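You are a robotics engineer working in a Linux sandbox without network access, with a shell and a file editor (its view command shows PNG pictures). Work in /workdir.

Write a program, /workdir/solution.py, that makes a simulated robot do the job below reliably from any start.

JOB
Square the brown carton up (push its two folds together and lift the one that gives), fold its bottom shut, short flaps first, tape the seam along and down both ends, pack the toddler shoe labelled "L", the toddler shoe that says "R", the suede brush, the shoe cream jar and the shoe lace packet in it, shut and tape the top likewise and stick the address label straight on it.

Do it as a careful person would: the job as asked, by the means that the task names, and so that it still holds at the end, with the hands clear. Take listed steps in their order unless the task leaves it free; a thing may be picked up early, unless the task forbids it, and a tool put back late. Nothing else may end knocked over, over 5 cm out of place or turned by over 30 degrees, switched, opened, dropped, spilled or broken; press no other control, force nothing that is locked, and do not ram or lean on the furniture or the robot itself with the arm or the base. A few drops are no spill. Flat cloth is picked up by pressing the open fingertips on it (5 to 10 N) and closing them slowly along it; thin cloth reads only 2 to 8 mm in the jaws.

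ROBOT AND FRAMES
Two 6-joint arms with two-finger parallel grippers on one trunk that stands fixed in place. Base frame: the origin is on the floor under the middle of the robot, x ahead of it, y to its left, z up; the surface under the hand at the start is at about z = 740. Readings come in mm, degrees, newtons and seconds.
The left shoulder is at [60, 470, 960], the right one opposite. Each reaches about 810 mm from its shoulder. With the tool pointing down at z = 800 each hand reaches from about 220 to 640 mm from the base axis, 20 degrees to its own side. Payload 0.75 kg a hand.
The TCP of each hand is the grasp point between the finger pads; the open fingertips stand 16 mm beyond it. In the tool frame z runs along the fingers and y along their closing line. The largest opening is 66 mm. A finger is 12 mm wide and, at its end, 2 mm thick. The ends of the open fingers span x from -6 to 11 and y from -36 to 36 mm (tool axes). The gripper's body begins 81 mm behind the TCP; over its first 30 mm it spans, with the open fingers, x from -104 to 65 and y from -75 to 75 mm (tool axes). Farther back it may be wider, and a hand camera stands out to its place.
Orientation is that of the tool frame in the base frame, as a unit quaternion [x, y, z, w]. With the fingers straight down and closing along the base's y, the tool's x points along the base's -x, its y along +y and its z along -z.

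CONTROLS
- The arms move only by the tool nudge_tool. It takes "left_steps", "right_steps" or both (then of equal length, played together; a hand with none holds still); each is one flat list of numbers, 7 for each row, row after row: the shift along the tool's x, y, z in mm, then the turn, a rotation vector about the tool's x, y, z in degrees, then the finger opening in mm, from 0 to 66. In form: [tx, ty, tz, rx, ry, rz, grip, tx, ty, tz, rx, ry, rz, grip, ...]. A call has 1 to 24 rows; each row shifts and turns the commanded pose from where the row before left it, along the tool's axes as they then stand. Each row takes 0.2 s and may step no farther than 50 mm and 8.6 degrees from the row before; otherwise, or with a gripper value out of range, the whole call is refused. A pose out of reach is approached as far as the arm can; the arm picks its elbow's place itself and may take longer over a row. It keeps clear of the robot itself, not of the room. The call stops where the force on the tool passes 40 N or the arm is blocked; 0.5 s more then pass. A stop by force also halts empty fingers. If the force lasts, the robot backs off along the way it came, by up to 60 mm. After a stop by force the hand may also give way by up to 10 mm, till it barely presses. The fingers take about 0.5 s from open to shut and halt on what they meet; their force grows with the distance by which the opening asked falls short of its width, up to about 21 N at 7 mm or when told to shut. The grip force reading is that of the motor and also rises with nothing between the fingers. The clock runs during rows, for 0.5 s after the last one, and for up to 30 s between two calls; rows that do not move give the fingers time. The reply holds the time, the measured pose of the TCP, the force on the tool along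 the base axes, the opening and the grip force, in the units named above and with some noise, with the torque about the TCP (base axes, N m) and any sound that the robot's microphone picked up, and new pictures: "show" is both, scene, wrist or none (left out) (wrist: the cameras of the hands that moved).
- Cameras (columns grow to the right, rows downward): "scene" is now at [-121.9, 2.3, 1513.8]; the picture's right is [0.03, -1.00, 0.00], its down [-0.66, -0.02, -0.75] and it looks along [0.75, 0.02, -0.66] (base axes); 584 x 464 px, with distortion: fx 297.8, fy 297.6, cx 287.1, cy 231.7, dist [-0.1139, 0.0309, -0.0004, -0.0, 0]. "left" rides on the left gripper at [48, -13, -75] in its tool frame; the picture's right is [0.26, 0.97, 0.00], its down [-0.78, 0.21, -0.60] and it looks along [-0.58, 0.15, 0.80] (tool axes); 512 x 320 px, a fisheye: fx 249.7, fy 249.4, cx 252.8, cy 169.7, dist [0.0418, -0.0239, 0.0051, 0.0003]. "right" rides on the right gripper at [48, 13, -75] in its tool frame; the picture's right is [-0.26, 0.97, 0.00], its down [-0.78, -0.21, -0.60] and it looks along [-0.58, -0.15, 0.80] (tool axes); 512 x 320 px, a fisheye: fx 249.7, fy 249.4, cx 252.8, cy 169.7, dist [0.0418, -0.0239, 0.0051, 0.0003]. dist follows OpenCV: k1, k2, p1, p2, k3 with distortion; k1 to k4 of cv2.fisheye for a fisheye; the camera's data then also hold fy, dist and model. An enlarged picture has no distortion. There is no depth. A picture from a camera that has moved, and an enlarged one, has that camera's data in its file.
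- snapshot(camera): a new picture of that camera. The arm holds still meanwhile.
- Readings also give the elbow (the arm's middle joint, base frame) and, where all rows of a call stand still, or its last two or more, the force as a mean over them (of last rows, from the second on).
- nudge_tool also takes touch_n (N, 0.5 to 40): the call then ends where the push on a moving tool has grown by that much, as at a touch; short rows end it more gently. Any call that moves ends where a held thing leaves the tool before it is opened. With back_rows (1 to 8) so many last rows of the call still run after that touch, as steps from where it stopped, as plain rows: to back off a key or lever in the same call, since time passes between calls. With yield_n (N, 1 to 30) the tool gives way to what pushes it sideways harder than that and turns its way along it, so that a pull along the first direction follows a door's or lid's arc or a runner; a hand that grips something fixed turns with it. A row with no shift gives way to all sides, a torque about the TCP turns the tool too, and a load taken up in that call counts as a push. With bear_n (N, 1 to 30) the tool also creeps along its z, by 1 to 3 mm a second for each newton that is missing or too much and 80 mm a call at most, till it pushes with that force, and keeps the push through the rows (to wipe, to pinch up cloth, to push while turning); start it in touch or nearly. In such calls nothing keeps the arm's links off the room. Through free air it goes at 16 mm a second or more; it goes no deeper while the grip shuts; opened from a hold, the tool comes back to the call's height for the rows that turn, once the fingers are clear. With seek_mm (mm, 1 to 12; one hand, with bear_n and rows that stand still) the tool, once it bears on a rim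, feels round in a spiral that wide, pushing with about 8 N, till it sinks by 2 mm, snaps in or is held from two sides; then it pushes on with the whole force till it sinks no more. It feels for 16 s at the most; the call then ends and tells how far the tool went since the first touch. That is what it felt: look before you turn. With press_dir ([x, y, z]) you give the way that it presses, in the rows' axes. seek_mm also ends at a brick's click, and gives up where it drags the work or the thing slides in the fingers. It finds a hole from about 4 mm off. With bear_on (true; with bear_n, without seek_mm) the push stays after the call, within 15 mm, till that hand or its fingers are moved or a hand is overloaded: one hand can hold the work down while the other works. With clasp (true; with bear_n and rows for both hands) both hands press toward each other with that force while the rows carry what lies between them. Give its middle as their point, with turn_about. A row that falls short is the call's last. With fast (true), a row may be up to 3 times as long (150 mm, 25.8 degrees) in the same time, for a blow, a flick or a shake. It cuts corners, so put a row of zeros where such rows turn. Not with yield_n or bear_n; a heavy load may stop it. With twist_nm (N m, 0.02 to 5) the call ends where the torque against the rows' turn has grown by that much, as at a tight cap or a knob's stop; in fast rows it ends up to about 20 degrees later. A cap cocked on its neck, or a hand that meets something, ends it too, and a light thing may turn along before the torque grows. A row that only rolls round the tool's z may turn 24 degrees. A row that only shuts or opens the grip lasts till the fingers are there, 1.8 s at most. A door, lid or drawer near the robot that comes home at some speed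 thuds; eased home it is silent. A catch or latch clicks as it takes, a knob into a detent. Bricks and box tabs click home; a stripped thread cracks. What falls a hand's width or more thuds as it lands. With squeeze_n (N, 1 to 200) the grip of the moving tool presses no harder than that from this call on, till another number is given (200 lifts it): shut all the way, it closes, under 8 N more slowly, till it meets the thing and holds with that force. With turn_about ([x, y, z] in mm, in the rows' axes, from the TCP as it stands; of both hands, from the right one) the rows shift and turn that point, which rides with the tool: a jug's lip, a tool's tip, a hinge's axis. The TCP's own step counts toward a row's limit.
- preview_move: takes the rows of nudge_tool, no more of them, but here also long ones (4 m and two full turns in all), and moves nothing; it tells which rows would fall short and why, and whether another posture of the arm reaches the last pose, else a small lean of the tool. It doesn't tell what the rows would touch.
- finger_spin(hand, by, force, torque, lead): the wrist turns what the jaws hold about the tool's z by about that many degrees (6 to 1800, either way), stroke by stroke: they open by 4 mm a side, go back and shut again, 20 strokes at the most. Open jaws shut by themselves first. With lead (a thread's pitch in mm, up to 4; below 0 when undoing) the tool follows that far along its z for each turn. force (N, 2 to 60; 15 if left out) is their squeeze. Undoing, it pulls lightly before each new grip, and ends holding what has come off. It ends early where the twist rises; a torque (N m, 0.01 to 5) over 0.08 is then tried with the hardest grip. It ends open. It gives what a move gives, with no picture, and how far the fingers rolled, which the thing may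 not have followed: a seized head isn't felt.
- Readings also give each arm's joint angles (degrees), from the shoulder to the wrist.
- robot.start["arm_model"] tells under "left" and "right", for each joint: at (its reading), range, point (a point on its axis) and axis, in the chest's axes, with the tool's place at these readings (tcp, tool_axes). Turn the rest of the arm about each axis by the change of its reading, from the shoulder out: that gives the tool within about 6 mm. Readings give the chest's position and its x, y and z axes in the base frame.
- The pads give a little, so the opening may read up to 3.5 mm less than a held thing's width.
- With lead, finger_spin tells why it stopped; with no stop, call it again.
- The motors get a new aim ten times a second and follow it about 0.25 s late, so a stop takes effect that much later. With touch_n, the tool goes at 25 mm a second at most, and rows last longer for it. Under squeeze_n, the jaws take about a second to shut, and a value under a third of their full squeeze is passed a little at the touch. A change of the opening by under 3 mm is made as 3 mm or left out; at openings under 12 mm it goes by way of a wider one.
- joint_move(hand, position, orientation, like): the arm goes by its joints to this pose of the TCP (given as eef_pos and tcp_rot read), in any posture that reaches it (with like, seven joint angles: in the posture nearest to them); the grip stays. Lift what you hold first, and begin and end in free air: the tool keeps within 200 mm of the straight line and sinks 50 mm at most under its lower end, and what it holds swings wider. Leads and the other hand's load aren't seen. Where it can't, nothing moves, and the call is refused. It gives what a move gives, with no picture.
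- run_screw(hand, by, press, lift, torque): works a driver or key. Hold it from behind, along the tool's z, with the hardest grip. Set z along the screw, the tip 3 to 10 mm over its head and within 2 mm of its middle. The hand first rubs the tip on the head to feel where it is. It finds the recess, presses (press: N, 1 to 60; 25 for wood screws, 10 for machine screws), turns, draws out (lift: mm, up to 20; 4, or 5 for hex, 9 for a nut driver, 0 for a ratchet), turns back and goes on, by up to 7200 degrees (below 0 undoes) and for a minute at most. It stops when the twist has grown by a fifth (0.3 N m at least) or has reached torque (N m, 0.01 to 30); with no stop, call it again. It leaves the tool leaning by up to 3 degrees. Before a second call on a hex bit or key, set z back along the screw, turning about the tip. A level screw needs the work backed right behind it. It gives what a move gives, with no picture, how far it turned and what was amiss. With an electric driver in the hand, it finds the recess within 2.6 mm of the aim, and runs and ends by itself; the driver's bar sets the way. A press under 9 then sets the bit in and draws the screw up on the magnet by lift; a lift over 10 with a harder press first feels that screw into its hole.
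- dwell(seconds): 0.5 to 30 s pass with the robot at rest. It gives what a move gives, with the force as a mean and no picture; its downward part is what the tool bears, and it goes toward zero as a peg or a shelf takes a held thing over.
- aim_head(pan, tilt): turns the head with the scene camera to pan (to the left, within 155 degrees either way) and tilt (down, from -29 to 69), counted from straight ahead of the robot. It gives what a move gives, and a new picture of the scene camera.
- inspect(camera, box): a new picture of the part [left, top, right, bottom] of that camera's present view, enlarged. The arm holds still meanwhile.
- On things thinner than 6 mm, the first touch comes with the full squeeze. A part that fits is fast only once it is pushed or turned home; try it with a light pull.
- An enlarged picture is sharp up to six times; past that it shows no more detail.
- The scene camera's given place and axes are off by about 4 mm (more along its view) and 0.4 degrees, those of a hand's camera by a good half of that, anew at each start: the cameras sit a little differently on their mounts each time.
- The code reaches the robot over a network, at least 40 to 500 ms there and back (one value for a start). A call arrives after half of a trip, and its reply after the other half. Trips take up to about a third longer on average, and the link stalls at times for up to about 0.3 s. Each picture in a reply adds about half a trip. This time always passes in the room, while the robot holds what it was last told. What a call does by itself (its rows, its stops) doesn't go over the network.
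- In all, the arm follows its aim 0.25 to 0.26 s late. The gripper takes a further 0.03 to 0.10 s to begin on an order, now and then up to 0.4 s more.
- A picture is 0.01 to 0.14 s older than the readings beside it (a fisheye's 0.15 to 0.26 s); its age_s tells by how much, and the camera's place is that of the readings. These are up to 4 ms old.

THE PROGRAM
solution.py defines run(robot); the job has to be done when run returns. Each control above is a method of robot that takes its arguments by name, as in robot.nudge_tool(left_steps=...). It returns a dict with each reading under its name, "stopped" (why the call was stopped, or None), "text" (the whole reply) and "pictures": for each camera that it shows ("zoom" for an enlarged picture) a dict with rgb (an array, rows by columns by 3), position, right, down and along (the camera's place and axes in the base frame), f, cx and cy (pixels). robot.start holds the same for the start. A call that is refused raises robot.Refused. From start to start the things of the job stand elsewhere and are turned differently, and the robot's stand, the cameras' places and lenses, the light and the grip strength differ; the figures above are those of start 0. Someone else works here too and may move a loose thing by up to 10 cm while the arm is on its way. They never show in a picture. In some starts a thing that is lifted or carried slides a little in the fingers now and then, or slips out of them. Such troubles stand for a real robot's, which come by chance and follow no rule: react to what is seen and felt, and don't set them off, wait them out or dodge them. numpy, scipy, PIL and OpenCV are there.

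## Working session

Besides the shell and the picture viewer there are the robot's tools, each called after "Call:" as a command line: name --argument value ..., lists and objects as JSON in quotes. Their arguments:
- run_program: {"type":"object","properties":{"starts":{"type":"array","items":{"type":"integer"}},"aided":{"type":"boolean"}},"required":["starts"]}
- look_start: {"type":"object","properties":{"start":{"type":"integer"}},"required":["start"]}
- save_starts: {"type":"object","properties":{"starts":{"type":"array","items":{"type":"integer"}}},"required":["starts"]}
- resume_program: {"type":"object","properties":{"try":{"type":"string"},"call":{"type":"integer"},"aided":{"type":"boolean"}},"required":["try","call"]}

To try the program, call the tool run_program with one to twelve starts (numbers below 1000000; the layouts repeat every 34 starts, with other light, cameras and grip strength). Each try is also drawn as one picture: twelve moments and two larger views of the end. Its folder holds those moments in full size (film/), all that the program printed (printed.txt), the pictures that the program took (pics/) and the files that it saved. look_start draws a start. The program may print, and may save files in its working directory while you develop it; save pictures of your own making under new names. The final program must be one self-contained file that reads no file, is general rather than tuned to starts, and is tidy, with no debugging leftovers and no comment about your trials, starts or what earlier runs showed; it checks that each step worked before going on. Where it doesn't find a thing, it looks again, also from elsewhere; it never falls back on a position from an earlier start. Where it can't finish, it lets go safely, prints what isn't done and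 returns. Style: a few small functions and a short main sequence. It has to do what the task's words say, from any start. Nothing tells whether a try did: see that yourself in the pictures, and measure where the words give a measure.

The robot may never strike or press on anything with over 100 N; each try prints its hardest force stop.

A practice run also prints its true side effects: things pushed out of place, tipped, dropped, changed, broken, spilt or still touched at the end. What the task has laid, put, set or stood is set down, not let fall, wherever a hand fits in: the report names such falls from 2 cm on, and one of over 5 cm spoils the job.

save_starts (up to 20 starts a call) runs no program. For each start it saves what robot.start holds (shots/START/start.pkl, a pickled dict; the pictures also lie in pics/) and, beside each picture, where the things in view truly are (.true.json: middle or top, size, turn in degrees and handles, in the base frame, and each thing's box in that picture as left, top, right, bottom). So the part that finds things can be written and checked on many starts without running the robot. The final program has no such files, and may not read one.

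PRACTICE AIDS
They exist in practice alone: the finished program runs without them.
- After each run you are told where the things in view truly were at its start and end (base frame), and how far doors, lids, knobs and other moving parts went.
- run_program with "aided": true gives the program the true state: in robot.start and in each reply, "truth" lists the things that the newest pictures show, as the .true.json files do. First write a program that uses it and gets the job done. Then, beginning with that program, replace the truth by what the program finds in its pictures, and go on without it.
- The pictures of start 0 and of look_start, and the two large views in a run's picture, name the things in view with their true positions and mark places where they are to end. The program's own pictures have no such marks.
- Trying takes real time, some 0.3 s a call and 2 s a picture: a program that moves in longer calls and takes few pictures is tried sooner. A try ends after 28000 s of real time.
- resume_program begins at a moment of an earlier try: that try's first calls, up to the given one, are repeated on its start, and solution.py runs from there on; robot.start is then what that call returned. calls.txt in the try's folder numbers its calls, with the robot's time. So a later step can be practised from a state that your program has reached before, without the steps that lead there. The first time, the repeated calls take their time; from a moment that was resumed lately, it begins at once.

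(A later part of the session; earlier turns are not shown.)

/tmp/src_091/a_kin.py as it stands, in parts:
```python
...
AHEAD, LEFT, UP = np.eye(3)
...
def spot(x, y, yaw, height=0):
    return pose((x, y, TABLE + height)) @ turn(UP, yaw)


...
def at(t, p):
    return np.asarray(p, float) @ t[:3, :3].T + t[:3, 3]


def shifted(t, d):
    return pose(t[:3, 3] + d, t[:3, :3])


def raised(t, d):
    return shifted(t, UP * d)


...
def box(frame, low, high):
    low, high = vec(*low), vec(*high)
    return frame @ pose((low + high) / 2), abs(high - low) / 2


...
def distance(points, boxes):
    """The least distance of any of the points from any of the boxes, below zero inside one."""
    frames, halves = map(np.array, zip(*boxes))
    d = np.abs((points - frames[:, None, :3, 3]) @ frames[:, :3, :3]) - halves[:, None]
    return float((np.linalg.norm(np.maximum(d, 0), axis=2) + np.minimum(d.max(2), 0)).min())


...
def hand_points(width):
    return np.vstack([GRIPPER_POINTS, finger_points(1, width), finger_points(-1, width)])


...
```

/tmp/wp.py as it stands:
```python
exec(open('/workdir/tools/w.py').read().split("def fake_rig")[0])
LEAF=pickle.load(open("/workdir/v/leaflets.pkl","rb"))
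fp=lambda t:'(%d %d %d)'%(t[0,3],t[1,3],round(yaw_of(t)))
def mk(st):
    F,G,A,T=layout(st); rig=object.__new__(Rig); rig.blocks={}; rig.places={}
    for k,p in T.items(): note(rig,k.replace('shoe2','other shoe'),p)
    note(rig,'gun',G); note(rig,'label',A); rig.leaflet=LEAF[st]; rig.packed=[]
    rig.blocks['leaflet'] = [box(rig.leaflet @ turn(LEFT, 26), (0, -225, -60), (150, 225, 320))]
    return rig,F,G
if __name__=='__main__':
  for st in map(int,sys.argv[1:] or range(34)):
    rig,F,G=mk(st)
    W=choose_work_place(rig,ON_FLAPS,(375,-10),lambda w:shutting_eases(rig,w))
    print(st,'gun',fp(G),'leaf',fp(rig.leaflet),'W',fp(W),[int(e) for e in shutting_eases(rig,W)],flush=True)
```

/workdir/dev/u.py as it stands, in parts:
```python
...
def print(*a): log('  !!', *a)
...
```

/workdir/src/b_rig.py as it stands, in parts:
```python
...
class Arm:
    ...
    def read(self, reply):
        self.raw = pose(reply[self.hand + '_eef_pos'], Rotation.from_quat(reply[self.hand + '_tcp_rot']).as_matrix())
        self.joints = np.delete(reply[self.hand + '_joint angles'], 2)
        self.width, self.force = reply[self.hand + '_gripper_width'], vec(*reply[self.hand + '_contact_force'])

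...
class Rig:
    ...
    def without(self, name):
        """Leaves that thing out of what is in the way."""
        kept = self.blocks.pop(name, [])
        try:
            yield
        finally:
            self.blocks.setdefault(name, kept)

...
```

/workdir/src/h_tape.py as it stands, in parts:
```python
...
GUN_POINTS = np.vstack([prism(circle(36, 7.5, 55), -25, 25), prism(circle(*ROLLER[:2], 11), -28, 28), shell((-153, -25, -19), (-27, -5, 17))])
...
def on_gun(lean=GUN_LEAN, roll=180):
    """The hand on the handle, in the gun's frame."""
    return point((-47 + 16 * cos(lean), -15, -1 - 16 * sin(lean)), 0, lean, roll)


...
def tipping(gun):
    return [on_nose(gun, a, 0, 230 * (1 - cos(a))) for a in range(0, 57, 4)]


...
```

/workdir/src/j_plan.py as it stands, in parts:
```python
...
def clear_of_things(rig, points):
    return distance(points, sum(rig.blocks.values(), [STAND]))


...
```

```bash
cd /workdir && python3 tools/tv.py 99 62 140 186 | grep -v -E "settle +$|joint" | cut -c1-190; grep tints runs/099_start62/log.txt | head -4
```

```text
140 inspe carton_view/dev_f/zoom Fb=47 Kb=-1 Lb=89 Lw=88 Rb=85 [322, -75, 876] y-28 t90  
141 dwell as_main/_run_code/mark   
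146 inspe carton_view/dev_f/zoom Fb=47 Ft=2 Kb=-1 Lb=89 Lw=88 Rb=85 [322, -75, 876] y-28 t90  
147 nudge st_long/fold_left_long |l [363 96 1036] off [1 2 -1] F [-1 1 2] q3 103 q5 -77 |r [379 -75 1001] off [2 -1 -1] F [1 0 4] q3 96 q5 47   
150 nudge st_long/fold_left_long |r [390 -54 933] off [1 4 11] F [3 1 11] q3 97 q5 39   
151 nudge st_long/fold_left_long |l [322 17 922] off [4 7 46] F [-7 4 6] q3 103 q5 -63   
152 nudge st_long/fold_left_long   
153 nudge st_long/fold_left_long |r [369 -216 1036] off [0 0 0] F [7 4 1] q3 111 q5 61   
154 inspe carton_view/dev_f/zoom Fb=90 Kb=90 Lb=90 Lw=88 Rb=90 [324, -71, 876] y-28 t90  
155 dwell as_main/_run_code/mark   
157 nudge ook_closely/dev_f/snap Fb=90 Kb=90 Lb=90 Lw=88 Rb=90 [324, -71, 876] y-28 t90  
161 nudge eam/take_gun/grasp_gun |r [395 -177 810] off [0 0 0] F [-4 -5 3] q3 113 q5 36   
162 nudge eam/take_gun/grasp_gun |r [425 -180 768] off [-1 0 0] F [-7 -7 6] q3 110 q5 32   
164 nudge ake_gun/grasp_gun/jaws   
165 nudge seam/take_gun/lift_gun |r [433 -181 917] off [1 -3 -3] F [-9 -7 -3] q3 63 q5 94   
166 nudge seam/take_gun/lift_gun |r [499 -103 1152] off [-1 -1 -3] F [3 1 -8] q3 73 q5 46   
167 nudge /check_hold/dev_f/snap Fb=90 Kb=90 Lb=90 Lw=88 Rb=90 [339, -64, 876] y-23 t90  
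168 nudge oll_tape/dev_roll/roll |r [549 -88 1077] off [1 -1 0] F [-12 -5 -8] q3 66 q5 48   
169 nudge oll_tape/dev_roll/roll |r [532 -74 1105] off [12 -10 -2] F [-7 -9 -8] q3 59 q5 57   
170 nudge oll_tape/dev_roll/roll |r [500 -65 1148] off [1 0 -1] F [12 8 1] q3 66 q5 45   
171 nudge /check_hold/dev_f/snap Fb=90 Kb=90 Lb=90 Lw=88 Rb=90 [339, -65, 876] y-23 t90  
172 nudge oll_tape/dev_roll/roll |r [456 -41 1149] off [0 1 -1] F [11 9 1] q3 74 q5 37   
173 nudge oll_tape/dev_roll/roll |r [373 4 1116] off [1 -2 20] F [6 8 7] q3 81 q5 34   
174 nudge pt/tape_seam/roll_tape |l [404 62 964] off [-2 0 0] F [-9 6 0] q3 84 q5 -71   
175 nudge pt/tape_seam/roll_tape |l [404 62 925] off [2 -4 15] F [0 0 12] q3 85 q5 -69   
176 nudge oll_tape/dev_roll/roll |r [263 61 1117] off [1 0 20] F [1 -8 2] q3 78 q5 39  rip 
177 nudge oll_tape/dev_roll/roll |r [120 133 1092] off [0 1 -1] F [ 3 -12 -7] q3 61 q5 64   
178 nudge /check_hold/dev_f/snap Fb=90 Kb=90 Kt=2 Lb=90 Lw=88 Rb=90 [338, -66, 876] y-23 t90  
179 nudge oll_tape/dev_roll/roll |r [75 158 991] off [0 0 -2] F [ 5 -14 -4] q3 57 q5 74   
180 nudge oll_tape/dev_roll/roll |r [117 144 996] off [-11 1 2] F [-8 16 -7] q3 67 q5 68  rip 
181 nudge oll_tape/dev_roll/roll |r [176 105 1078] off [-1 0 -1] F [-1 13 -3] q3 78 q5 48   
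182 nudge oll_tape/dev_roll/roll |r [311 35 1199] off [-2 2 0] F [3 5 -5] q3 69 q5 44  snap 
183 nudge pt/tape_seam/roll_tape |l [468 186 1059] off [-2 0 1] F [-9 2 -3] q3 71 q5 -93   
184 nudge empt/tape_seam/put_gun |r [427 -183 946] off [12 22 50] F [-12 -7 -7] q3 58 q5 97   
185 nudge empt/tape_seam/put_gun   
186 nudge /check_hold/dev_f/snap Fb=90 Kb=90 Rb=90 [335, -66, 876] y-24 t90  
   ~ tints 45 41
   ~ tints 1 0
   ~ tints 47 45 42 3 3 1 1 1 2 2 2 2 2
   ~ tints 31 41 41 11 1 2 1 1 3 1 2 6 6
```

```bash
cd /workdir && cat > /tmp/q3.py <<'E'
exec(open('/tmp/wp.py').read().split("if __name__")[0])
C=[box(spot(375,-10,62),(-88,-123,0),(88,123,191))]
for st in (29,28,5,26,27,8,13,17,2,31,0):
    rig,F,G=mk(st); g=raised(G,29); o=[]
    for d in (0,30,50,70):
        p=shifted(g,-d*LEFT)
        with rig.without('gun'):
            o.append([int(distance(np.vstack([at(t,GUN_POINTS) for t in tipping(p)[::2]]),C)),int(distance(at(p@on_gun(),hand_points(50)),C)),int(distance(at(p@on_gun(85,0),hand_points(50)),C)),int(clear_of_things(rig,at(p,GUN_POINTS)))])
    print(st,fp(G),o)
E
python3 /tmp/q3.py; cat src/i_pack.py
```

```text
29 (456 -154 -1) [[-33, -18, -37, 80], [-15, 8, -11, 92], [0, 26, 6, 79], [15, 43, 24, 59]]
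28 (474 -173 -8) [[-7, -21, -28, 63], [7, 5, -1, 33], [22, 23, 14, 13], [39, 40, 33, -3]]
5 (455 -198 5) [[-5, 31, 7, 50], [21, 57, 34, 20], [40, 75, 51, 0], [60, 93, 70, -14]]
26 (386 -211 5) [[0, 75, 51, 41], [29, 101, 77, 41], [49, 119, 95, 23], [69, 136, 113, 3]]
27 (418 -230 12) [[15, 88, 60, 60], [44, 115, 87, 75], [64, 132, 104, 65], [84, 150, 122, 45]]
8 (505 -248 5) [[57, 52, 47, 50], [82, 81, 77, 20], [100, 100, 97, 0], [119, 120, 117, -14]]
13 (455 -248 5) [[40, 75, 51, 50], [70, 101, 79, 20], [90, 119, 98, 0], [110, 137, 118, -14]]
17 (587 -212 -2) [[66, 18, 56, 54], [96, 37, 76, 24], [116, 55, 87, 5], [136, 74, 100, -14]]
2 (359 -308 5) [[100, 173, 149, 18], [129, 199, 176, 18], [149, 217, 193, -1], [169, 235, 211, -14]]
31 (427 -278 6) [[67, 116, 92, 81], [97, 143, 118, 76], [117, 160, 137, 59], [137, 178, 155, 42]]
0 (478 -304 5) [[98, 114, 101, 50], [128, 142, 131, 20], [148, 161, 151, 0], [168, 180, 171, -14]]


# ---------------------------------------------------------------- packing

GOODS = {'shoe': (130, 56, 44), 'brush': (95, 34, 28), 'packet': (75, 40, 22), 'jar': (52, 52, 38)}


def thing_box(kind, place):
    length, width, height = GOODS[kind]
    return box(place, (-length / 2, -width / 2, 0), (length / 2, width / 2, height))


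def grasp(kind, lean=0):
    """The hand on a thing, leaning back along its length by that much more than it will in the carton."""
    tip, el = {'shoe': ((-22, 0, 16), 76), 'jar': ((0, 0, 7), 90)}.get(kind, ((14, 0, 7), 90))
    return point(tip, 0, el - lean)


def nearing(kind, place, lean):
    """The hand's way to a thing, from where its camera sees it well."""
    hand = place @ grasp(kind, lean)
    return [peering(1, raised(place, 20)[:3, 3], 165, hand), raised(hand, 45), hand]


def plan_grasp(rig, name):
    """The best way to take the thing: (merit, its pose as the hand takes it, lean)."""
    kind, place = kind_of(name), rig.places[name]
    merit = lambda way: min(ease(rig, 'left', nearing(kind, *way), 66, least=-6), 14) - abs(way[1]) * 0.4
    turns = range(0, 360, 20) if kind == 'jar' else (0, 180)
    with rig.without(name):
        way = max(((place @ turn(UP, a), lean) for a in turns for lean in range(-15, 16, 5)), key=merit)
        return merit(way), *way


def slot(kind, packed):
    """The shoes lie side by side at the far end; the small things fill the near end from its sides to its middle."""
    kinds = list(map(kind_of, packed))
    if kind == 'shoe':
        return 36 - 72 * kinds.count('shoe'), -46
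    widths = [GOODS[k][1] for k in kinds + [kind] if k != 'shoe']
    across = (widths[-1] / 2 - 72, 72 - widths[-1] / 2, (widths[0] - widths[min(1, len(widths) - 1)]) / 2)[len(widths) - 1]
    return across, 54 if kind == 'jar' else 67


def lowering(work, kind, t, s, lean):
    """The hand's way down into the carton; it is tilted so that its body stays in the middle of the opening."""
    tilt = -0.46 * t
    rim = GOODS[kind][1] / 2 * abs(sin(tilt)) + GOODS[kind][0] / 2.5 * abs(sin(lean))
    hand = lambda share, h, lean: work @ move_by(t * share, s * share, h) @ turn(LEFT, tilt * share) @ turn(UP, -90) @ grasp(kind, lean)
    return [hand(0.3, 165, 10 if kind == 'shoe' else 20), hand(1, 48 + rim, 0), hand(1, -27 + rim, 0), hand(1, -47 + rim, 0)]


def pick(rig, name, place, lean):
    """Takes the thing as it lies at a last close look, and gives the hand's pose there."""
    kind = kind_of(name)
    rig.go('left', densely(nearing(kind, place, lean)), grip=66)
    seen = look_closely(rig, 'left', name)
    turned_by = wrap(yaw_of(seen) - yaw_of(place), 180) * (kind != 'jar')
    expect(abs(turned_by) < 20, f'the {kind} has been turned')
    hand = spot(*seen[:2, 3], yaw_of(place) + turned_by) @ grasp(kind, lean)
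    rig.move(left=raised(hand, 55))
    rig.settle('left')
    rig.move(left=hand, speed=80)
    rig.settle('left')
    expect(holds(rig.jaws('left', 0), kind), f'the {kind} is not in the fingers')
    note(rig, name)
    rig.left.cargo = at(inv(grasp(kind, lean)), corners([thing_box(kind, pose())], 40))
    return hand


def holds(width, kind):
    return GOODS[kind][1] * 0.55 < width < GOODS[kind][1] + 6


def set_down(rig, kind, way):
    """Follows the way with a thing in the fingers, lets it go at the end and comes back."""
    for t in way[1:-1]:
        rig.move(left=t, speed=100)
        rig.settle('left')
    rig.move(left=way[-1], speed=40, rest=1)
    expect(holds(rig.left.width, kind), f'the {kind} has slipped out of the fingers')
    rig.jaws('left', min(rig.left.width + 12, 66))
    rig.left.cargo = np.zeros((0, 3))
    rig.move(left=way[-3::-1], speed=120)


def carrying_one(rig, kind):
    return rig.left.grip == 0 and holds(rig.left.width, kind)


def put_back(rig, kind, hand):
    if carrying_one(rig, kind):
        rig.move(left=raised(rig.left.tcp, max(0, 990 - rig.left.tcp[2, 3])), speed=90)
        rig.go('left', [raised(hand, 90), hand])
        set_down(rig, kind, [raised(hand, h) for h in (90, 25, 0)])


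def drawings(kind, place):
    """Ways to draw a thing toward the left shoulder, pinched at its near end or raked from behind: (cost, (opening, hand, end))."""
    length, width, height = GOODS[kind]
    home = bearing(place[:3, 3] - shoulder(1))
    along = home + wrap(yaw_of(place) - home, 180) * (kind != 'jar')
    for el, skew, pull in product(range(36, 67, 5), range(-42, 29, 14), (60, 100)):
        cost, way = (100 - pull) / 14 + abs(skew) / 14, turn(UP, home + skew)[:3, 0] * -pull
        hand = spot(*place[:2, 3], along) @ point((37 - length / 2, 0, 8), np.clip(skew, -14, 14), el)
        yield cost, (66, hand, shifted(hand, way))
        c, s = abs(cos(along - home - skew)), abs(sin(along - home - skew)) + 1e-9
        behind = min(length / 2 * c + width / 2 * s, (width / 2 + 28 * c) / s) + 9 + 13 * cos(el) / sin(el)
        tip = at(spot(*place[:2, 3], home + skew), (behind, 0, height - 13))
        yield cost + 1, (44, point(tip, home + skew, el), point(tip + way, home + skew, el + pull / 5))


def drawing_path(hand, end):
    return densely([raised(hand, 60), hand, end, raised(end, 60)], 2)


def plan_drawing(rig, name):
    """The best way to draw the thing to where the hand can take it from above: (merit, opening, hand, end)."""
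    kind, place = kind_of(name), rig.places[name]

    def eases(way):
        opening, hand, end = way
        there = shifted(place, (end - hand)[:3, 3] * (1, 1, 0))
        yield ease(rig, 'left', drawing_path(hand, end), opening, least=-6)
        yield clear_of_things(rig, corners([thing_box(kind, there)], 20)) + 5
        yield max(0, distance(there[None, :3, 3], rig.blocks['carton']) - 30) / 4

    with rig.without(name):
        way = best_place(list(drawings(kind, place)), eases)
        return min(eases(way)), *way


def draw_in(rig, name):
    kind, _ = kind_of(name), look_at(rig, 'left', name)
    merit, opening, hand, end = plan_drawing(rig, name)
    expect(merit > -3, f'the {kind} is out of reach')
    rig.go('left', drawing_path(hand, end), grip=opening)
    rig.move(left=raised(hand, 50), speed=60)
    rig.settle('left')
    rig.move(left=hand, speed=50)
    rig.settle('left')
    note(rig, name)
    expect(opening < 66 or holds(rig.jaws('left', 0), kind), f'the {kind} is not in the fingers')
    rig.move(left=end, speed=50, rest=1)
    rig.jaws('left', opening)
    rig.move(left=[shifted(end, (hand - end)[:3, 3] * 0.06 + 12 * UP), raised(end, 90)], speed=90)


# ---------------------------------------------------------------- the address label

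LABEL_HIGH = 75


def on_label(az, h=0, dx=0, pitch=8):
    """The fingers on the corner of the label's near end, in the label's frame."""
    return move_by(dx - 37, -17, h) @ turn(LEFT, pitch) @ point((0, 0, 0), az, 0, 90)


def peeling(label, az):
    hand = label @ point((-37, -17, 0), az, 8, 90)
    pulled = lambda out, h: shifted(hand, h * UP - out * label[:3, 0])
    return [raised(back(hand, 60), 90), back(hand, 50), hand, pulled(25, 6), pulled(50, 60), pulled(0, 120)]


def laying(goal, az):
    """The hand's way down to the lid, and out from under the label."""
    down = [goal @ on_label(az, *key) for key in ((62, 8, 10), (44, 8, 10), (25, 3, 12), (8, 0, 14))]
    return down + [goal @ move_by(4, -34) @ on_label(az, 13, 0, 14), goal @ move_by(4, -50) @ on_label(az, 100, 0, 14)]


def dab(goal, x, y=0, h=0):
    return point(at(goal, (x, y, h)), -88, 52)


def plan_label(rig, label, work):
    """Where the label goes, along the seam or else across it, and from which side it is pinched: (goal, azimuth)."""
    def eases(plan):
        goal, az = plan
        yield clear_of_things(rig, np.vstack([at(t, GRIPPER_POINTS) for t in laying(goal, az)])) + 3
        yield room(1, [dab(goal, 25, 0, 90), dab(goal, 48, -22), dab(goal, -48, -22)]) + 3
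        yield room(-1, densely(peeling(label, az) + laying(goal, az), 2)) + 3
        with rig.without('label'):
            yield ease(rig, 'right', peeling(label, az), 26)
    goals = [(cost + abs(s) / 16, work @ move_by(t, s, LID) @ turn(UP, yaw))
             for cost, t, yaw in ((0, -42, -90), (7, -22, 0)) for s in range(-50, 26, 15)]
    return best_place([(cost + abs(az - 50) / 15, (goal, az)) for cost, goal in goals for az in range(10, 91, 10)], eases)


def take_label(rig, label, goal, az):
    way = peeling(label, az) + laying(goal, az)[:1]
    rig.go('right', densely(way + laying(goal, az)[1:]), grip=26)
    rig.move(right=way[1])
    rig.settle('right')
    rig.move(right=way[2], speed=50)
    rig.settle('right')
    rig.jaws('right', 0)
    rig.move(right=way[3], speed=25)
    rig.move(right=way[4:], speed=90)


def label_over(rig, goal):
    """Whether something white hangs over that place on the lid."""
    view = rig.zoom(goal[:3, 3], 150)
    brown = view.sample(cardness(view), view.project(at(goal, shell((-26, 5, 58), (0, 28, 59), 4))))
    return np.mean(brown > 0.5) < 0.5


def lay_label(rig, goal, az):
    """Lowers the label's drooping end on the lid, pins it and draws the fingers out from under the other end."""
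    way = laying(goal, az)
    rig.go('left', [dab(goal, 25, 0, 150), dab(goal, 25), dab(goal, 50), dab(goal, -50)], grip=0)
    rig.move(right=way[0])
    rig.settle('right')
    rig.move(right=way[1:4], speed=30)
    rig.move(left=dab(goal, 25, 0, 15))
    rig.settle('left')
    rig.move(left=rig.left.pushing(dab(goal, 25), -8 * UP), speed=30, rest=1)
    rig.jaws('right', 14)
    rig.move(right=way[4], speed=30)
    rig.move(right=way[5])
    rig.move(left=dab(goal, 25, 0, 40), speed=60)


def press_label(rig, goal):
    """Dabs the label down from end to end; stroking it would drag the carton along."""
    rig.go('left', [dab(goal, 25, 0, 40), dab(goal, 50), dab(goal, -50)], grip=0)
    for x in (48, 3, -22, -46):
        pressed = rig.left.pushing(dab(goal, x), -6 * UP)
        rig.move(left=[dab(goal, x, 0, 20), pressed, pressed, dab(goal, x, 0, 20)], speed=60)
    rig.move(left=dab(goal, -46, 0, 120))


def label_straight(rig, goal):
    view, (x, y) = rig.zoom(goal[:3, 3], 150), goal[:2, 3]
    view.pose = spot(x, y, 0, LABEL_HIGH) @ inv(goal) @ view.pose
    sure, label = find(view, 'label', (x - 60, x + 60, y - 60, y + 60))[0]
    return sure > SURE['label'] and abs(yaw_of(label)) < 8
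```

```bash
cd /workdir && wc -l src/*.py && cat src/k_main.py
```

```text
  244 src/a_kin.py
  233 src/b_rig.py
  116 src/c_view.py
  121 src/d_cal.py
  106 src/e_things.py
  122 src/f_carton.py
  120 src/f_track.py
  248 src/g_fold.py
  200 src/h_tape.py
  237 src/i_pack.py
   78 src/j_plan.py
  256 src/k_main.py
 2081 total


# ---------------------------------------------------------------- the steps of the job

def survey(rig):
    """Learns how far arms and cameras are off, and finds what is on the table."""
    rig.blocks['unseen'] = [box(pose(), (200, -700, 700), (900, 700, 815)), box(pose(), (620, -450, 700), (900, 450, 1040))]
    rig.park(*SIDE)
    rig.overview = View(rig.call('aim_head', pan=0, tilt=52)['pictures']['scene'])
    note_carton(rig, Flat(spot(420, 105, 0)).find(rig.overview, 225))
    note_carton(rig, Flat(survey_flat(rig, look_at_carton(rig).place)))
    unmoved(rig)
    rig.overview.hide(corners(rig.carton.boxes()))
    rig.leaflet = find_placard(rig.overview)
    rig.blocks['leaflet'] = [box(rig.leaflet @ turn(LEFT, 26), (0, -225, -60), (150, 225, 320))]
    for hand in SIDE:
        look_round(rig, hand)
    del rig.blocks['unseen']
    look_at(rig, 'right', 'gun')


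def square_up(rig):
    """Draws the flat carton to where there is room for it, and opens it into a tube."""
    rig.work = choose_work_place(rig, ON_FLAPS, (375, -10), lambda work: shutting_eases(rig, work))
    goal = choose_flat_place(rig, rig.carton.place, rig.work)
    if goal is not rig.carton.place:
        slide_flat(rig, rig.carton.place, goal)
        expect(gap(look_at_carton(rig).place, goal) < 25, 'the flat carton has not followed the fingers')
    lift_fold(rig, rig.carton.place, (0, 1.5, -1.5, 3, 0)[rig.fails])
    rig.holder = 'right'
    note_carton(rig, Carton(rig.carton.place, LYING, flaps(), flaps()))


def true_up(rig):
    """The hand that holds the tube down leans it till its walls stand square, and then bears on it firmly."""
    arm = rig.arms[rig.holder]
    for _ in range(3):
        if abs(look_at_carton(rig, 40).shear) < 1.3:
            break
        rig.move(speed=25, rest=2, **{arm.hand: shifted(arm.aim, -170 * sin(rig.carton.shear) * rig.carton.place[:3, 1])})
    if arm is rig.right and arm.force[2] < 24:
        rig.move(speed=25, rest=2, right=arm.pushing(arm.aim, (arm.force[2] - 26) * UP))
    return rig.carton.place


def start_near_short(rig):
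    fold_lying(rig, true_up(rig), 'left')
    confirm_flaps(rig, flaps(near=STARTED), 'the short flap has sprung open')


def start_far_short(rig):
    if rig.holder == 'right':
        take_over(rig, rig.carton.place)
        rig.holder = 'left'
    flat = true_up(rig)
    fold_lying(rig, flat, 'right')
    confirm_flaps(rig, flaps(near=STARTED, far=STARTED), 'the short flap has sprung open')
    rig.move(left=[on_tube(flat, 50), shifted(on_tube(flat, 70), flat[:3, :3] @ (-80, 160, 0))])
    rig.holder = None


def upend(rig, move, expected, otherwise):
    """Lets the picture tell whether a move has worked: the carton may stand as it should though it has slipped."""
    try:
        move()
    except Trouble as trouble:
        otherwise = str(trouble)
        withdraw(rig)
    confirm(rig, expected, otherwise)


def stand_bottom_up(rig):
    flat = look_at_carton(rig).place
    standing = Carton(raised(rig.work, -ON_FLAPS), move_by(z=ON_FLAPS), rig.carton.upper, flaps())
    upend(rig, lambda: stand_up(rig, flat, rig.work), standing, 'the carton does not stand')


def in_reach(rig, eases=shutting_eases):
    """The carton's frame; if it has strayed too far from the work place, it is first carried back."""
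    with rig.without('carton'):
        here, there = (min(eases(rig, frame)) for frame in (rig.carton.frame, rig.work))
    if here < min(there - 7, 0):
        carry(rig, moving(rig.carton.frame, rig.work))
        rig.carton.place = rig.work @ inv(rig.carton.attitude)
        look_at_carton(rig)
    return rig.carton.frame


def fold_shorts(rig):
    sink_shorts(rig, in_reach(rig), min(rig.carton.upper[1], STARTED))
    confirm_flaps(rig, flaps(near=68, far=75), 'the short flaps have sprung open')


def fold_first_long(rig):
    fold_right_long(rig, in_reach(rig))
    confirm_flaps(rig, flaps(48, 88, 0, 86), 'the long flap has sprung open')


def fold_last_long(rig):
    fold_left_long(rig, in_reach(rig))
    confirm_flaps(rig, SHUT, 'the long flaps are not down')
    rig.holder = 'left'


def tape_seam(rig):
    """Tapes the seam while the left hand holds it shut, and once more if the tape has gaps."""
    if not rig.holder:
        fold_last_long(rig)
    work = rig.carton.frame
    gun = take_gun(rig, work)
    rig.holder, rig.carton.upper = None, LOOSE
    with or_else(lambda: put_gun(rig, gun, work)):
        roll_tape(rig, work)
        put_gun(rig, gun, work)
    rig.park('right')
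    confirm_flaps(rig, SHUT, 'the tape does not hold the flaps')
    expect(tape_on(rig) or rig.fails > 1, 'a part of the seam is without tape')


def turn_over(rig):
    high = rig.carton.frame
    low = choose_work_place(rig, UPRIGHT, high[:2, 3], lambda work: turning_eases(rig, high, work))
    upright = Carton(raised(low, -UPRIGHT), move_by(z=UPRIGHT), flaps(), SHUT)
    upend(rig, lambda: carry(rig, turning(high, low)), upright, 'the carton has not turned over')
    rig.work = low
    rig.park('right')


def choose_thing(rig):
    """The next thing to pack and how to take it; one that lies too far off is drawn in first."""
    for _ in range(6):
        look_round(rig, 'left')
        plans = {name: plan_grasp(rig, name) for name in WANTED['left'] if name not in rig.packed}
        name = max(plans, key=lambda name: min(plans[name][0], 4))
        if plans[name][0] >= 0:
            return name, *plans[name][1:]
        draw_in(rig, max(plans, key=lambda name: plan_drawing(rig, name)[0]))
        rig.park('left')
    raise Trouble('none of the things can be taken')


def pack_one(rig):
    """Packs a thing; one that slips out of the fingers over the open carton is in it, too."""
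    if len(rig.packed) == len(WANTED['left']):
        return
    rig.park('left')
    look_at_carton(rig)
    work = in_reach(rig, packing_eases)
    name, place, lean = choose_thing(rig)
    kind = kind_of(name)
    way = lowering(work, kind, *slot(kind, rig.packed), lean)
    hand = pick(rig, name, place, lean)
    with or_else(lambda: put_back(rig, kind, hand)):
        try:
            rig.move(left=raised(hand, 70))
            rig.go('left', densely(way))
            unmoved(rig)
            set_down(rig, kind, way)
        finally:
            if not carrying_one(rig, kind) and (abs(at(inv(work), rig.left.tcp[:3, 3])[:2]) < (75, 110)).all():
                rig.packed.append(name)


def fetch_label(rig):
    rig.park('left')
    look_at_carton(rig)
    work = in_reach(rig) if rig.fails else rig.carton.frame
    label = raised(look_at(rig, 'right', 'label'), LABEL_HIGH)
    goal, az = plan_label(rig, label, work)
    take_label(rig, label, goal, az)
    expect(label_over(rig, goal), 'the label is not in the fingers')
    rig.holder, rig.labelling = 'right', (inv(work) @ goal, az)


def stick_label(rig):
    goal, az = rig.labelling
    with suppress(Trouble):
        unmoved(rig)
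    lay_label(rig, rig.carton.frame @ goal, az)
    rig.holder = None
    rig.park('right')


def smooth_label(rig):
    goal, _ = rig.labelling
    press_label(rig, rig.carton.frame @ goal)
    rig.park('left')
    expect(label_straight(rig, look_at_carton(rig).frame @ goal), 'the label is not straight on the lid')


def gun_back_home(rig):
    astray = lambda gun: gap(gun, rig.gun_home) > 25 or size(twist(gun, rig.gun_home)) > 15
    gun = look_at_gun(rig)
    if astray(gun):
        expect(not astray(shift_gun(rig, gun, rig.gun_home)), 'the tape gun has not followed the hand')


def let_go(rig, arm):
    """Lowers what the hand holds till it rests on something, and opens the fingers."""
    with suppress(Trouble):
        for touch, way in ((None, 8), (12, 500)):
            rig.move(speed=25, touch=touch, **{arm.hand: raised(arm.aim, np.clip(TABLE + 30 - arm.aim[2, 3], -way, 0))})
    rig.jaws(arm.hand, min(arm.width + 20, 66))


def withdraw(rig):
    """Lets go and takes the hands clear, but for one that holds the carton or the label."""
    for hand, arm in rig.arms.items():
        if hand != rig.holder:
            arm.aim = arm.tcp
            with suppress(Trouble):
                if arm.grip == 0 and arm.width > 1:
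                    let_go(rig, arm)
                arm.burden, arm.cargo = np.zeros(4), np.zeros((0, 3))
                if arm.tcp[2, 3] < 1020:
                    rig.move(speed=90, **{hand: raised(back(arm.aim, 45), 30)})
                    rig.move(**{hand: raised(arm.aim, 50)})
            with suppress(Trouble):
                rig.park(hand)


def attempt(rig, what, step):
    """Tries a step up to five times, each time from a fresh look; says whether it has worked."""
    for rig.fails in range(5):
        try:
            if rig.fails and step is not survey:
                look_at_carton(rig)
            step(rig)
            return True
        except Trouble as trouble:
            print(f'Trouble while trying to {what}: {trouble}')
            withdraw(rig)
    return False


def shutting(end):
    return [(f'fold the short flaps of the {end}', fold_shorts), (f'fold a long flap of the {end}', fold_first_long),
            (f'fold the last flap of the {end}', fold_last_long), (f'tape the {end}', tape_seam)]


JOB = [('look the table over', survey), ('square the carton up', square_up),
       ('start one short flap', start_near_short), ('start the other short flap', start_far_short),
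       ('stand the carton bottom up', stand_bottom_up), *shutting('bottom'), ('turn the carton over', turn_over),
       *[(f'pack the {nth} thing', pack_one) for nth in ('first', 'second', 'third', 'fourth', 'fifth')], *shutting('top'),
       ('fetch the label', fetch_label), ('stick the label on', stick_label), ('press the label down', smooth_label)]


def run(robot):
    rig = Rig(robot)
    undone = [what for what, _ in dropwhile(lambda step: attempt(rig, *step), JOB)]
    rig.holder = None
    withdraw(rig)
    if rig.gun_home is not None and not attempt(rig, 'put the tape gun back', gun_back_home):
        undone.append('put the tape gun back')
    withdraw(rig)
    print('Not done: ' + '; '.join(undone) if undone else 'All done.')
```

```bash
cd /workdir && cat src/h_tape.py src/j_plan.py
```

```text
# ---------------------------------------------------------------- the tape gun

GUN_HIGH, ROLLER, GUN_LEAN = 29, vec(142, -51.5, -1), 55
GUN_POINTS = np.vstack([prism(circle(36, 7.5, 55), -25, 25), prism(circle(*ROLLER[:2], 11), -28, 28), shell((-153, -25, -19), (-27, -5, 17))])
HANDLE = np.vstack([prism(oblong(129 - 2 * x, 19.5 - 2 * y, -88.5, -16.8), z - 17.5, 17.5 - z)
                    for x, y, z in ((0, 4, 4), (4, 0, 4), (4, 4, 0), (1.7, 1.7, 1.7))])
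OVER_FAR_END = (-150, 30, 5, -35)
FAR_END = [(-146, -38, -8, 2), (-104, -25, -16, 5), (-76, 14, -24, 7)]
FAR_CORNER = [(-138, -3, -12), (-132, 24, 4)]
NEAR_CORNER = [(126, 4, 30, 2), (148, 8, 50)]
NEAR_END = [(145, -19, 76), (113, -19, 76, 7), (111, -25, 74, 7), (111, -33, 70, 7)]
CUT = [(140, -36, 60), (138, -36, 32), (168, -5, 25), (160, 70, 15), (60, 70, 10)]


def gun_boxes(gun):
    roll = [box(gun @ move_by(36, 7.5) @ turn(UP, a), (-52, -24, -29), (52, 24, 26)) for a in (0, 45, 90, 135)]
    return roll + [box(gun, (-153, -27, -29), (-20, -5, 18)), box(gun, (30, -63, -29), (153, -10, 29))]


def on_gun(lean=GUN_LEAN, roll=180):
    """The hand on the handle, in the gun's frame."""
    return point((-47 + 16 * cos(lean), -15, -1 - 16 * sin(lean)), 0, lean, roll)


def gun_at(work, s, h, tilt, t=0):
    """The gun with its roller s along the seam, h over it and t beside it, its nose tilted from straight down toward the far end."""
    return work @ move_by(t, s, LID + h) @ turn(AHEAD, -tilt) @ turn(UP, 180) @ turn(LEFT, 90) @ pose(-ROLLER)


def on_nose(gun, tip=0, yaw=0, pull=0):
    """The gun turned by yaw about its nose, drawn back by pull and tipped up on it."""
    nose = vec(148, -52, -GUN_HIGH)
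    return gun @ pose(nose) @ turn(UP, yaw) @ move_by(-pull) @ turn(LEFT, tip) @ pose(-nose)


def tipping(gun):
    return [on_nose(gun, a, 0, 230 * (1 - cos(a))) for a in range(0, 57, 4)]


def carrying(gun, work):
    start, end = tipping(gun)[-1], gun_at(work, *OVER_FAR_END)
    return [raised(start, 25), raised(blend(start, end, 0.5), 25), end]


def gun_round(gun, work):
    """All that the gun goes through, from the table to the near end of the seam."""
    keys = [FAR_END[0], (-105, -25, -22), (0, 0, 12), NEAR_END[1]]
    return tipping(gun) + densely(carrying(gun, work) + [gun_at(work, *key) for key in keys])


def shifting(gun, goal):
    """The hand's way as it draws the gun over the table on its nose."""
    way = [gun] + [on_nose(t, 3) for t in densely([gun, goal], 5)] + [goal]
    return [t @ on_gun(85, 0) for t in way]


def ready_place(rig, gun, work):
    """Where the gun had best lie to be picked up: where it is, unless the wrist cannot follow it from there."""
    def eases(place):
        yield room(-1, [t @ on_gun() for t in gun_round(place, work)]) + 4
        yield distance(at(place @ on_gun(), hand_points(50)), [STAND]) + 8
        yield 15 if place is gun else room(-1, shifting(gun, place)) + 4
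        way = densely([gun, place]) + tipping(place)[::2] + densely(carrying(place, work))
        yield clear_of_things(rig, np.vstack([at(t, GUN_POINTS) for t in way])) + 6
    others = [(7 + abs(yaw) / 8 + abs(pull) / 40, on_nose(gun, 0, yaw, pull)) for yaw, pull in product(range(-32, 17, 8), range(-40, 161, 40))]
    with rig.without('gun'):
        return best_place([(0, gun)] + others, eases)


def look_at_gun(rig):
    gun = raised(look_at(rig, 'right', 'gun'), GUN_HIGH)
    rig.gun_home = gun if rig.gun_home is None else rig.gun_home
    return gun


def grasp_gun(rig, way):
    """Takes the handle in a posture that suits the hand's whole way."""
    rig.go('right', [back(way[0], 90)] + way, grip=50)
    rig.move(right=back(way[0], 52))
    rig.settle('right')
    rig.move(right=way[0], speed=60)
    rig.settle('right')
    expect(17 < rig.jaws('right', 0) < 27, 'the handle of the tape gun is not in the fingers')


def let_gun_go(rig):
    rig.jaws('right', 45)
    rig.move(right=back(rig.right.aim, 100))


def shift_gun(rig, gun, goal):
    way = shifting(gun, goal)
    grasp_gun(rig, way)
    rig.move(right=way, speed=70, spin=20, rest=1)
    let_gun_go(rig)
    note(rig, 'gun', raised(goal, -GUN_HIGH))
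    return look_at_gun(rig)


def check_hold(rig):
    """Notes how the hand holds the gun, by the outlines of handle, hub and roll in its camera: the handle slides and pivots."""
    view, before = rig.snap('right'), rig.right.tcp @ inv(rig.hold)
    view.hidden[:] = 0
    r, g, b = cv2.split(cv2.GaussianBlur(view.rgb, (0, 0), 0.8) + np.float32(12))
    red, vivid = np.clip(3 * (r - g) / (r + g) - 0.4, 0, 1), np.clip(2.5 * (r - b) / (r + b) - 0.3, 0, 1)
    parts = (HANDLE, red), (prism(circle(36.5, 9, 38), 24), red), (prism(circle(36.5, 9, 55), -24, 24), vivid)
    placed = lambda z: before @ move_by(*z[:3] * (10, 2, 10) - (45, 15, 0)) @ turn(LEFT, 8 * z[3]) @ turn(UP, 5 * z[4]) @ move_by(45, 15)
    gun, fitting = fit_outlines(view, parts, placed, np.zeros(5), (14, 9, 5, 3, 2, 1.5), 3)
    expect(rig.right.width > 15 and fitting > 0.3, 'the tape gun is not in the fingers')
    rig.hold = inv(gun) @ rig.right.tcp
    return gun


def lift_gun(rig, gun, work):
    """Tips the gun up on its nose before lifting it, so that it does not pivot in the fingers."""
    rig.hold = on_gun()
    rig.move(right=[t @ rig.hold for t in tipping(gun)], speed=80, spin=25)
    rig.right.burden = vec(*at(inv(rig.hold), (25, 0, -4)), 4)
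    rig.move(right=[t @ rig.hold for t in carrying(gun, work)], speed=100, spin=30)
    check_hold(rig)


def put_gun(rig, gun, work):
    """Takes the gun off the carton, wherever it is, and sets it down nose first where it came from."""
    if rig.right.grip == 0 and rig.right.width > 15:
        above, *way = carrying(gun, work)
        t, s, h = at(inv(work) @ rig.right.aim @ inv(rig.hold), ROLLER)
        if abs(t) < 50 and h < LID + 30 and s > -110:
            roll(rig, work, CUT[2:] if s > 110 else [(s, 50, 15, -30)], 90)
        rig.move(right=[t @ rig.hold for t in way[::-1] * int(abs(t) < 50) + [above]], speed=120, spin=35)
        with suppress(Trouble):
            check_hold(rig)
        rig.move(right=above @ rig.hold)
        rig.settle('right')
        rig.move(right=tipping(gun)[-1] @ rig.hold, speed=50)
        rig.right.burden = np.zeros(4)
        rig.move(right=[t @ rig.hold for t in tipping(gun)[::-1]], speed=80, spin=25, rest=1)
    rig.right.burden = np.zeros(4)
    let_gun_go(rig)


def take_gun(rig, work):
    """Picks the gun up and gives the place that it came from."""
    gun = look_at_gun(rig)
    ready = ready_place(rig, gun, work)
    if ready is not gun:
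        gun = shift_gun(rig, gun, ready)
    grasp_gun(rig, [t @ on_gun() for t in gun_round(gun, work)])
    with or_else(lambda: put_gun(rig, gun, work)):
        lift_gun(rig, gun, work)
        expect(at(rig.hold, (0, 0, 16))[2] < -7 + 2 * rig.fails, 'the tape gun has slid toward the fingertips')
    return gun


def roll(rig, work, keys, speed=40, force=0):
    way = [rig.right.pushing(gun_at(work, *key) @ rig.hold, -force * UP, at(inv(rig.hold), ROLLER)) for key in keys]
    rig.move(right=way, speed=speed, spin=25, rest=1)


def roll_tape(rig, work):
    """Rolls the tape up the far end, along the seam and down the near end, and tears it off over the blade."""
    beside = lambda h: work @ point((55, -10, LID + h), 185, 30, 180)
    roll(rig, work, FAR_END[:1], 80)
    rig.settle('right')
    roll(rig, work, FAR_END[1:], 35)
    roll(rig, work, FAR_CORNER, 60)
    check_hold(rig)
    roll(rig, work, [(-106, 19, 11)], 60)
    roll(rig, work, [(s, 11, 12, 4) for s in (-105, -75, -45, -15)], force=13)
    rig.move(left=[raised(rig.left.aim, 35), beside(25)])
    rig.move(left=beside(-14), speed=40)
    roll(rig, work, [(s, 11, 12, 4) for s in (15, 45, 75, 110)], force=13)
    roll(rig, work, NEAR_CORNER, 60)
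    check_hold(rig)
    roll(rig, work, NEAR_END[:1], 60)
    roll(rig, work, NEAR_END[1:], 35)
    roll(rig, work, CUT[:2], 50)
    roll(rig, work, CUT[2:], 90)
    rig.move(left=[beside(40), shifted(beside(120), 140 * work[:3, 0])])


def tape_contrasts(view, face, stations):
    """How much the middle of a face differs in colour from its sides, at these stations along it."""
    channels = cv2.split(np.log(cv2.GaussianBlur(view.rgb, (0, 0), 0.8) + np.float32(10)))
    patch = lambda s, t: np.median([view.sample(c, view.project(at(face, shell((t - 6, s - 3, 0), (t + 6, s + 3, 0), 3)))) for c in channels], axis=1)
    return vec(*(np.fmin(*(size(patch(s, 11 * side) - patch(s, 40 * side)) for side in (1, -1))) for s in stations))


def tape_on(rig):
    """Whether tape shows down both ends and along the seam; there, glare may hide it from one of the cameras."""
    lid = rig.carton.frame @ move_by(z=LID)
    near, far = (lid @ turn(UP, a) @ move_by(y=123.5) @ turn(AHEAD, -90) for a in (0, 180))
    front = rig.zoom(lid[:3, 3], 170)
    rig.go('right', [peering(-1, at(far, (0, 20, 0)), 160, lid @ point((0, 0, 0), 25, 50, -90))], grip=66)
    behind = rig.snap('right')
    ends = np.r_[tape_contrasts(front, near, (12, 30)), tape_contrasts(behind, far, (12, 30))]
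    seam = np.fmax(*(tape_contrasts(view, lid, range(108, -109, -18)) for view in (front, behind)))
    return not (ends < 0.16).any() and (seam < 0.12).sum() < 4


# ---------------------------------------------------------------- where to work

def clear_of_things(rig, points):
    return distance(points, sum(rig.blocks.values(), [STAND]))


def ease(rig, hand, path, width=0, hold=pose(), cargo=(), least=0):
    """The least room that this way of the hand, or of the cargo it holds, has to joint limits (degrees) and to things (mm)."""
    points = np.vstack([at(hold, hand_points(width)), np.reshape(cargo, (-1, 3))])
    return min(room(SIDE[hand], [t @ hold for t in path]), clear_of_things(rig, np.vstack([at(t, points) for t in path])) - least)


def shutting_eases(rig, work):
    """The room for each of the tightest moves that shut and tape the carton where it stands."""
    yield clear_of_things(rig, corners(panels(work, flaps(), flaps(-8, -8, -8, -8)), 25)) - 10
    yield 2 * room(-1, [gun_at(work, *key) @ on_gun() for key in FAR_END + FAR_CORNER]) - 28
    for keys in (NEAR_CORNER + NEAR_END + CUT, [OVER_FAR_END] + FAR_END + FAR_CORNER + [(0, 0, 12)]):
        yield ease(rig, 'right', [gun_at(work, *key) for key in keys], 22, on_gun(), GUN_POINTS, -4)
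    for hand, side in SIDE.items():
        yield ease(rig, hand, [on_short(work, side, a) for a in (30, 70, 124)])
        yield ease(rig, hand, [on_long_edge(work, side, a) for a in (0, 45, 90)])
    yield ease(rig, 'left', [wedge(work, 10, 60, 14), wedge(work, 0, -35)], 66)


def packing_eases(rig, work):
    for name in set(WANTED['left']) - set(rig.packed):
        yield room(1, lowering(work, kind_of(name), *slot(kind_of(name), rig.packed), 0)) + 2


def turning_eases(rig, high, low):
    for hand, side in SIDE.items():
        way = [raised(clasp(turned(high, low, a), side, a, 25 * (a % 180 == 0)), -20 * (a == 180)) for a in range(0, 181, 20)]
        yield ease(rig, hand, way, 66 * (side > 0), least=-8 * (side > 0))
    yield from shutting_eases(rig, low)
    yield from packing_eases(rig, low)


def lying_eases(rig, flat, work):
    """The room for each of the moves that square the flat carton and stand it up at the place."""
    yield clear_of_things(rig, corners([flat_box(flat), box(flat, (-137, -124, 0), (137, 124, 177))], 25)) - 5
    yield ease(rig, 'left', [at_left_fold(flat, a, 10) for a in (0, 64, 90)], least=-6)
    yield ease(rig, 'right', [at_right_fold(flat, a, 18 * (a == 0) - 5) for a in range(0, 89, 22)], 60, least=-2)
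    for hand, side in SIDE.items():
        yield ease(rig, hand, lying_short(flat, side)[::3] + lying_short(flat, side)[-1:], least=-5)
    yield ease(rig, 'left', [on_tube(flat)])
    yield ease(rig, 'left', before_flap(flat), 40)
    yield ease(rig, 'left', raising(flat, work), 0, PINCH, shell((-88, -123, -137), (88, 123, 0), 45))


def best_place(places, eases):
    """The place whose least ease, less its cost, is greatest; places are (cost, pose)."""
    best, top = None, -np.inf
    for cost, place in sorted(places, key=lambda p: p[0]):
        merit = 15 - cost
        for value in eases(place) if merit > top else ():
            merit = min(merit, value - cost)
            if merit <= top:
                break
        if merit > top:
            best, top = place, merit
    return best


def choose_work_place(rig, height, usual, eases):
    places = [(abs(x - usual[0]) / 15 + abs(y - usual[1]) / 30 + abs(yaw - 62) / 3, spot(x, y, yaw, height))
              for x, y, yaw in product(range(345, 416, 10), range(-55, 126, 15), range(46, 71, 4))]
    with rig.without('carton'):
        return best_place(places, eases)


def choose_flat_place(rig, flat, work):
    """Where to square the carton: where it lies if there is room enough."""
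    places = [(0, flat)] + [(9 + abs(x - 400) / 40 + abs(dy) / 30 + abs(yaw - yaw_of(flat)) / 10, spot(x, flat[1, 3] + dy, yaw))
                            for x, dy, yaw in product(range(370, 491, 15), range(-60, 41, 10), range(-10, 21, 5))]
    with rig.without('carton'):
        return best_place(places, lambda place: lying_eases(rig, place, work))
```

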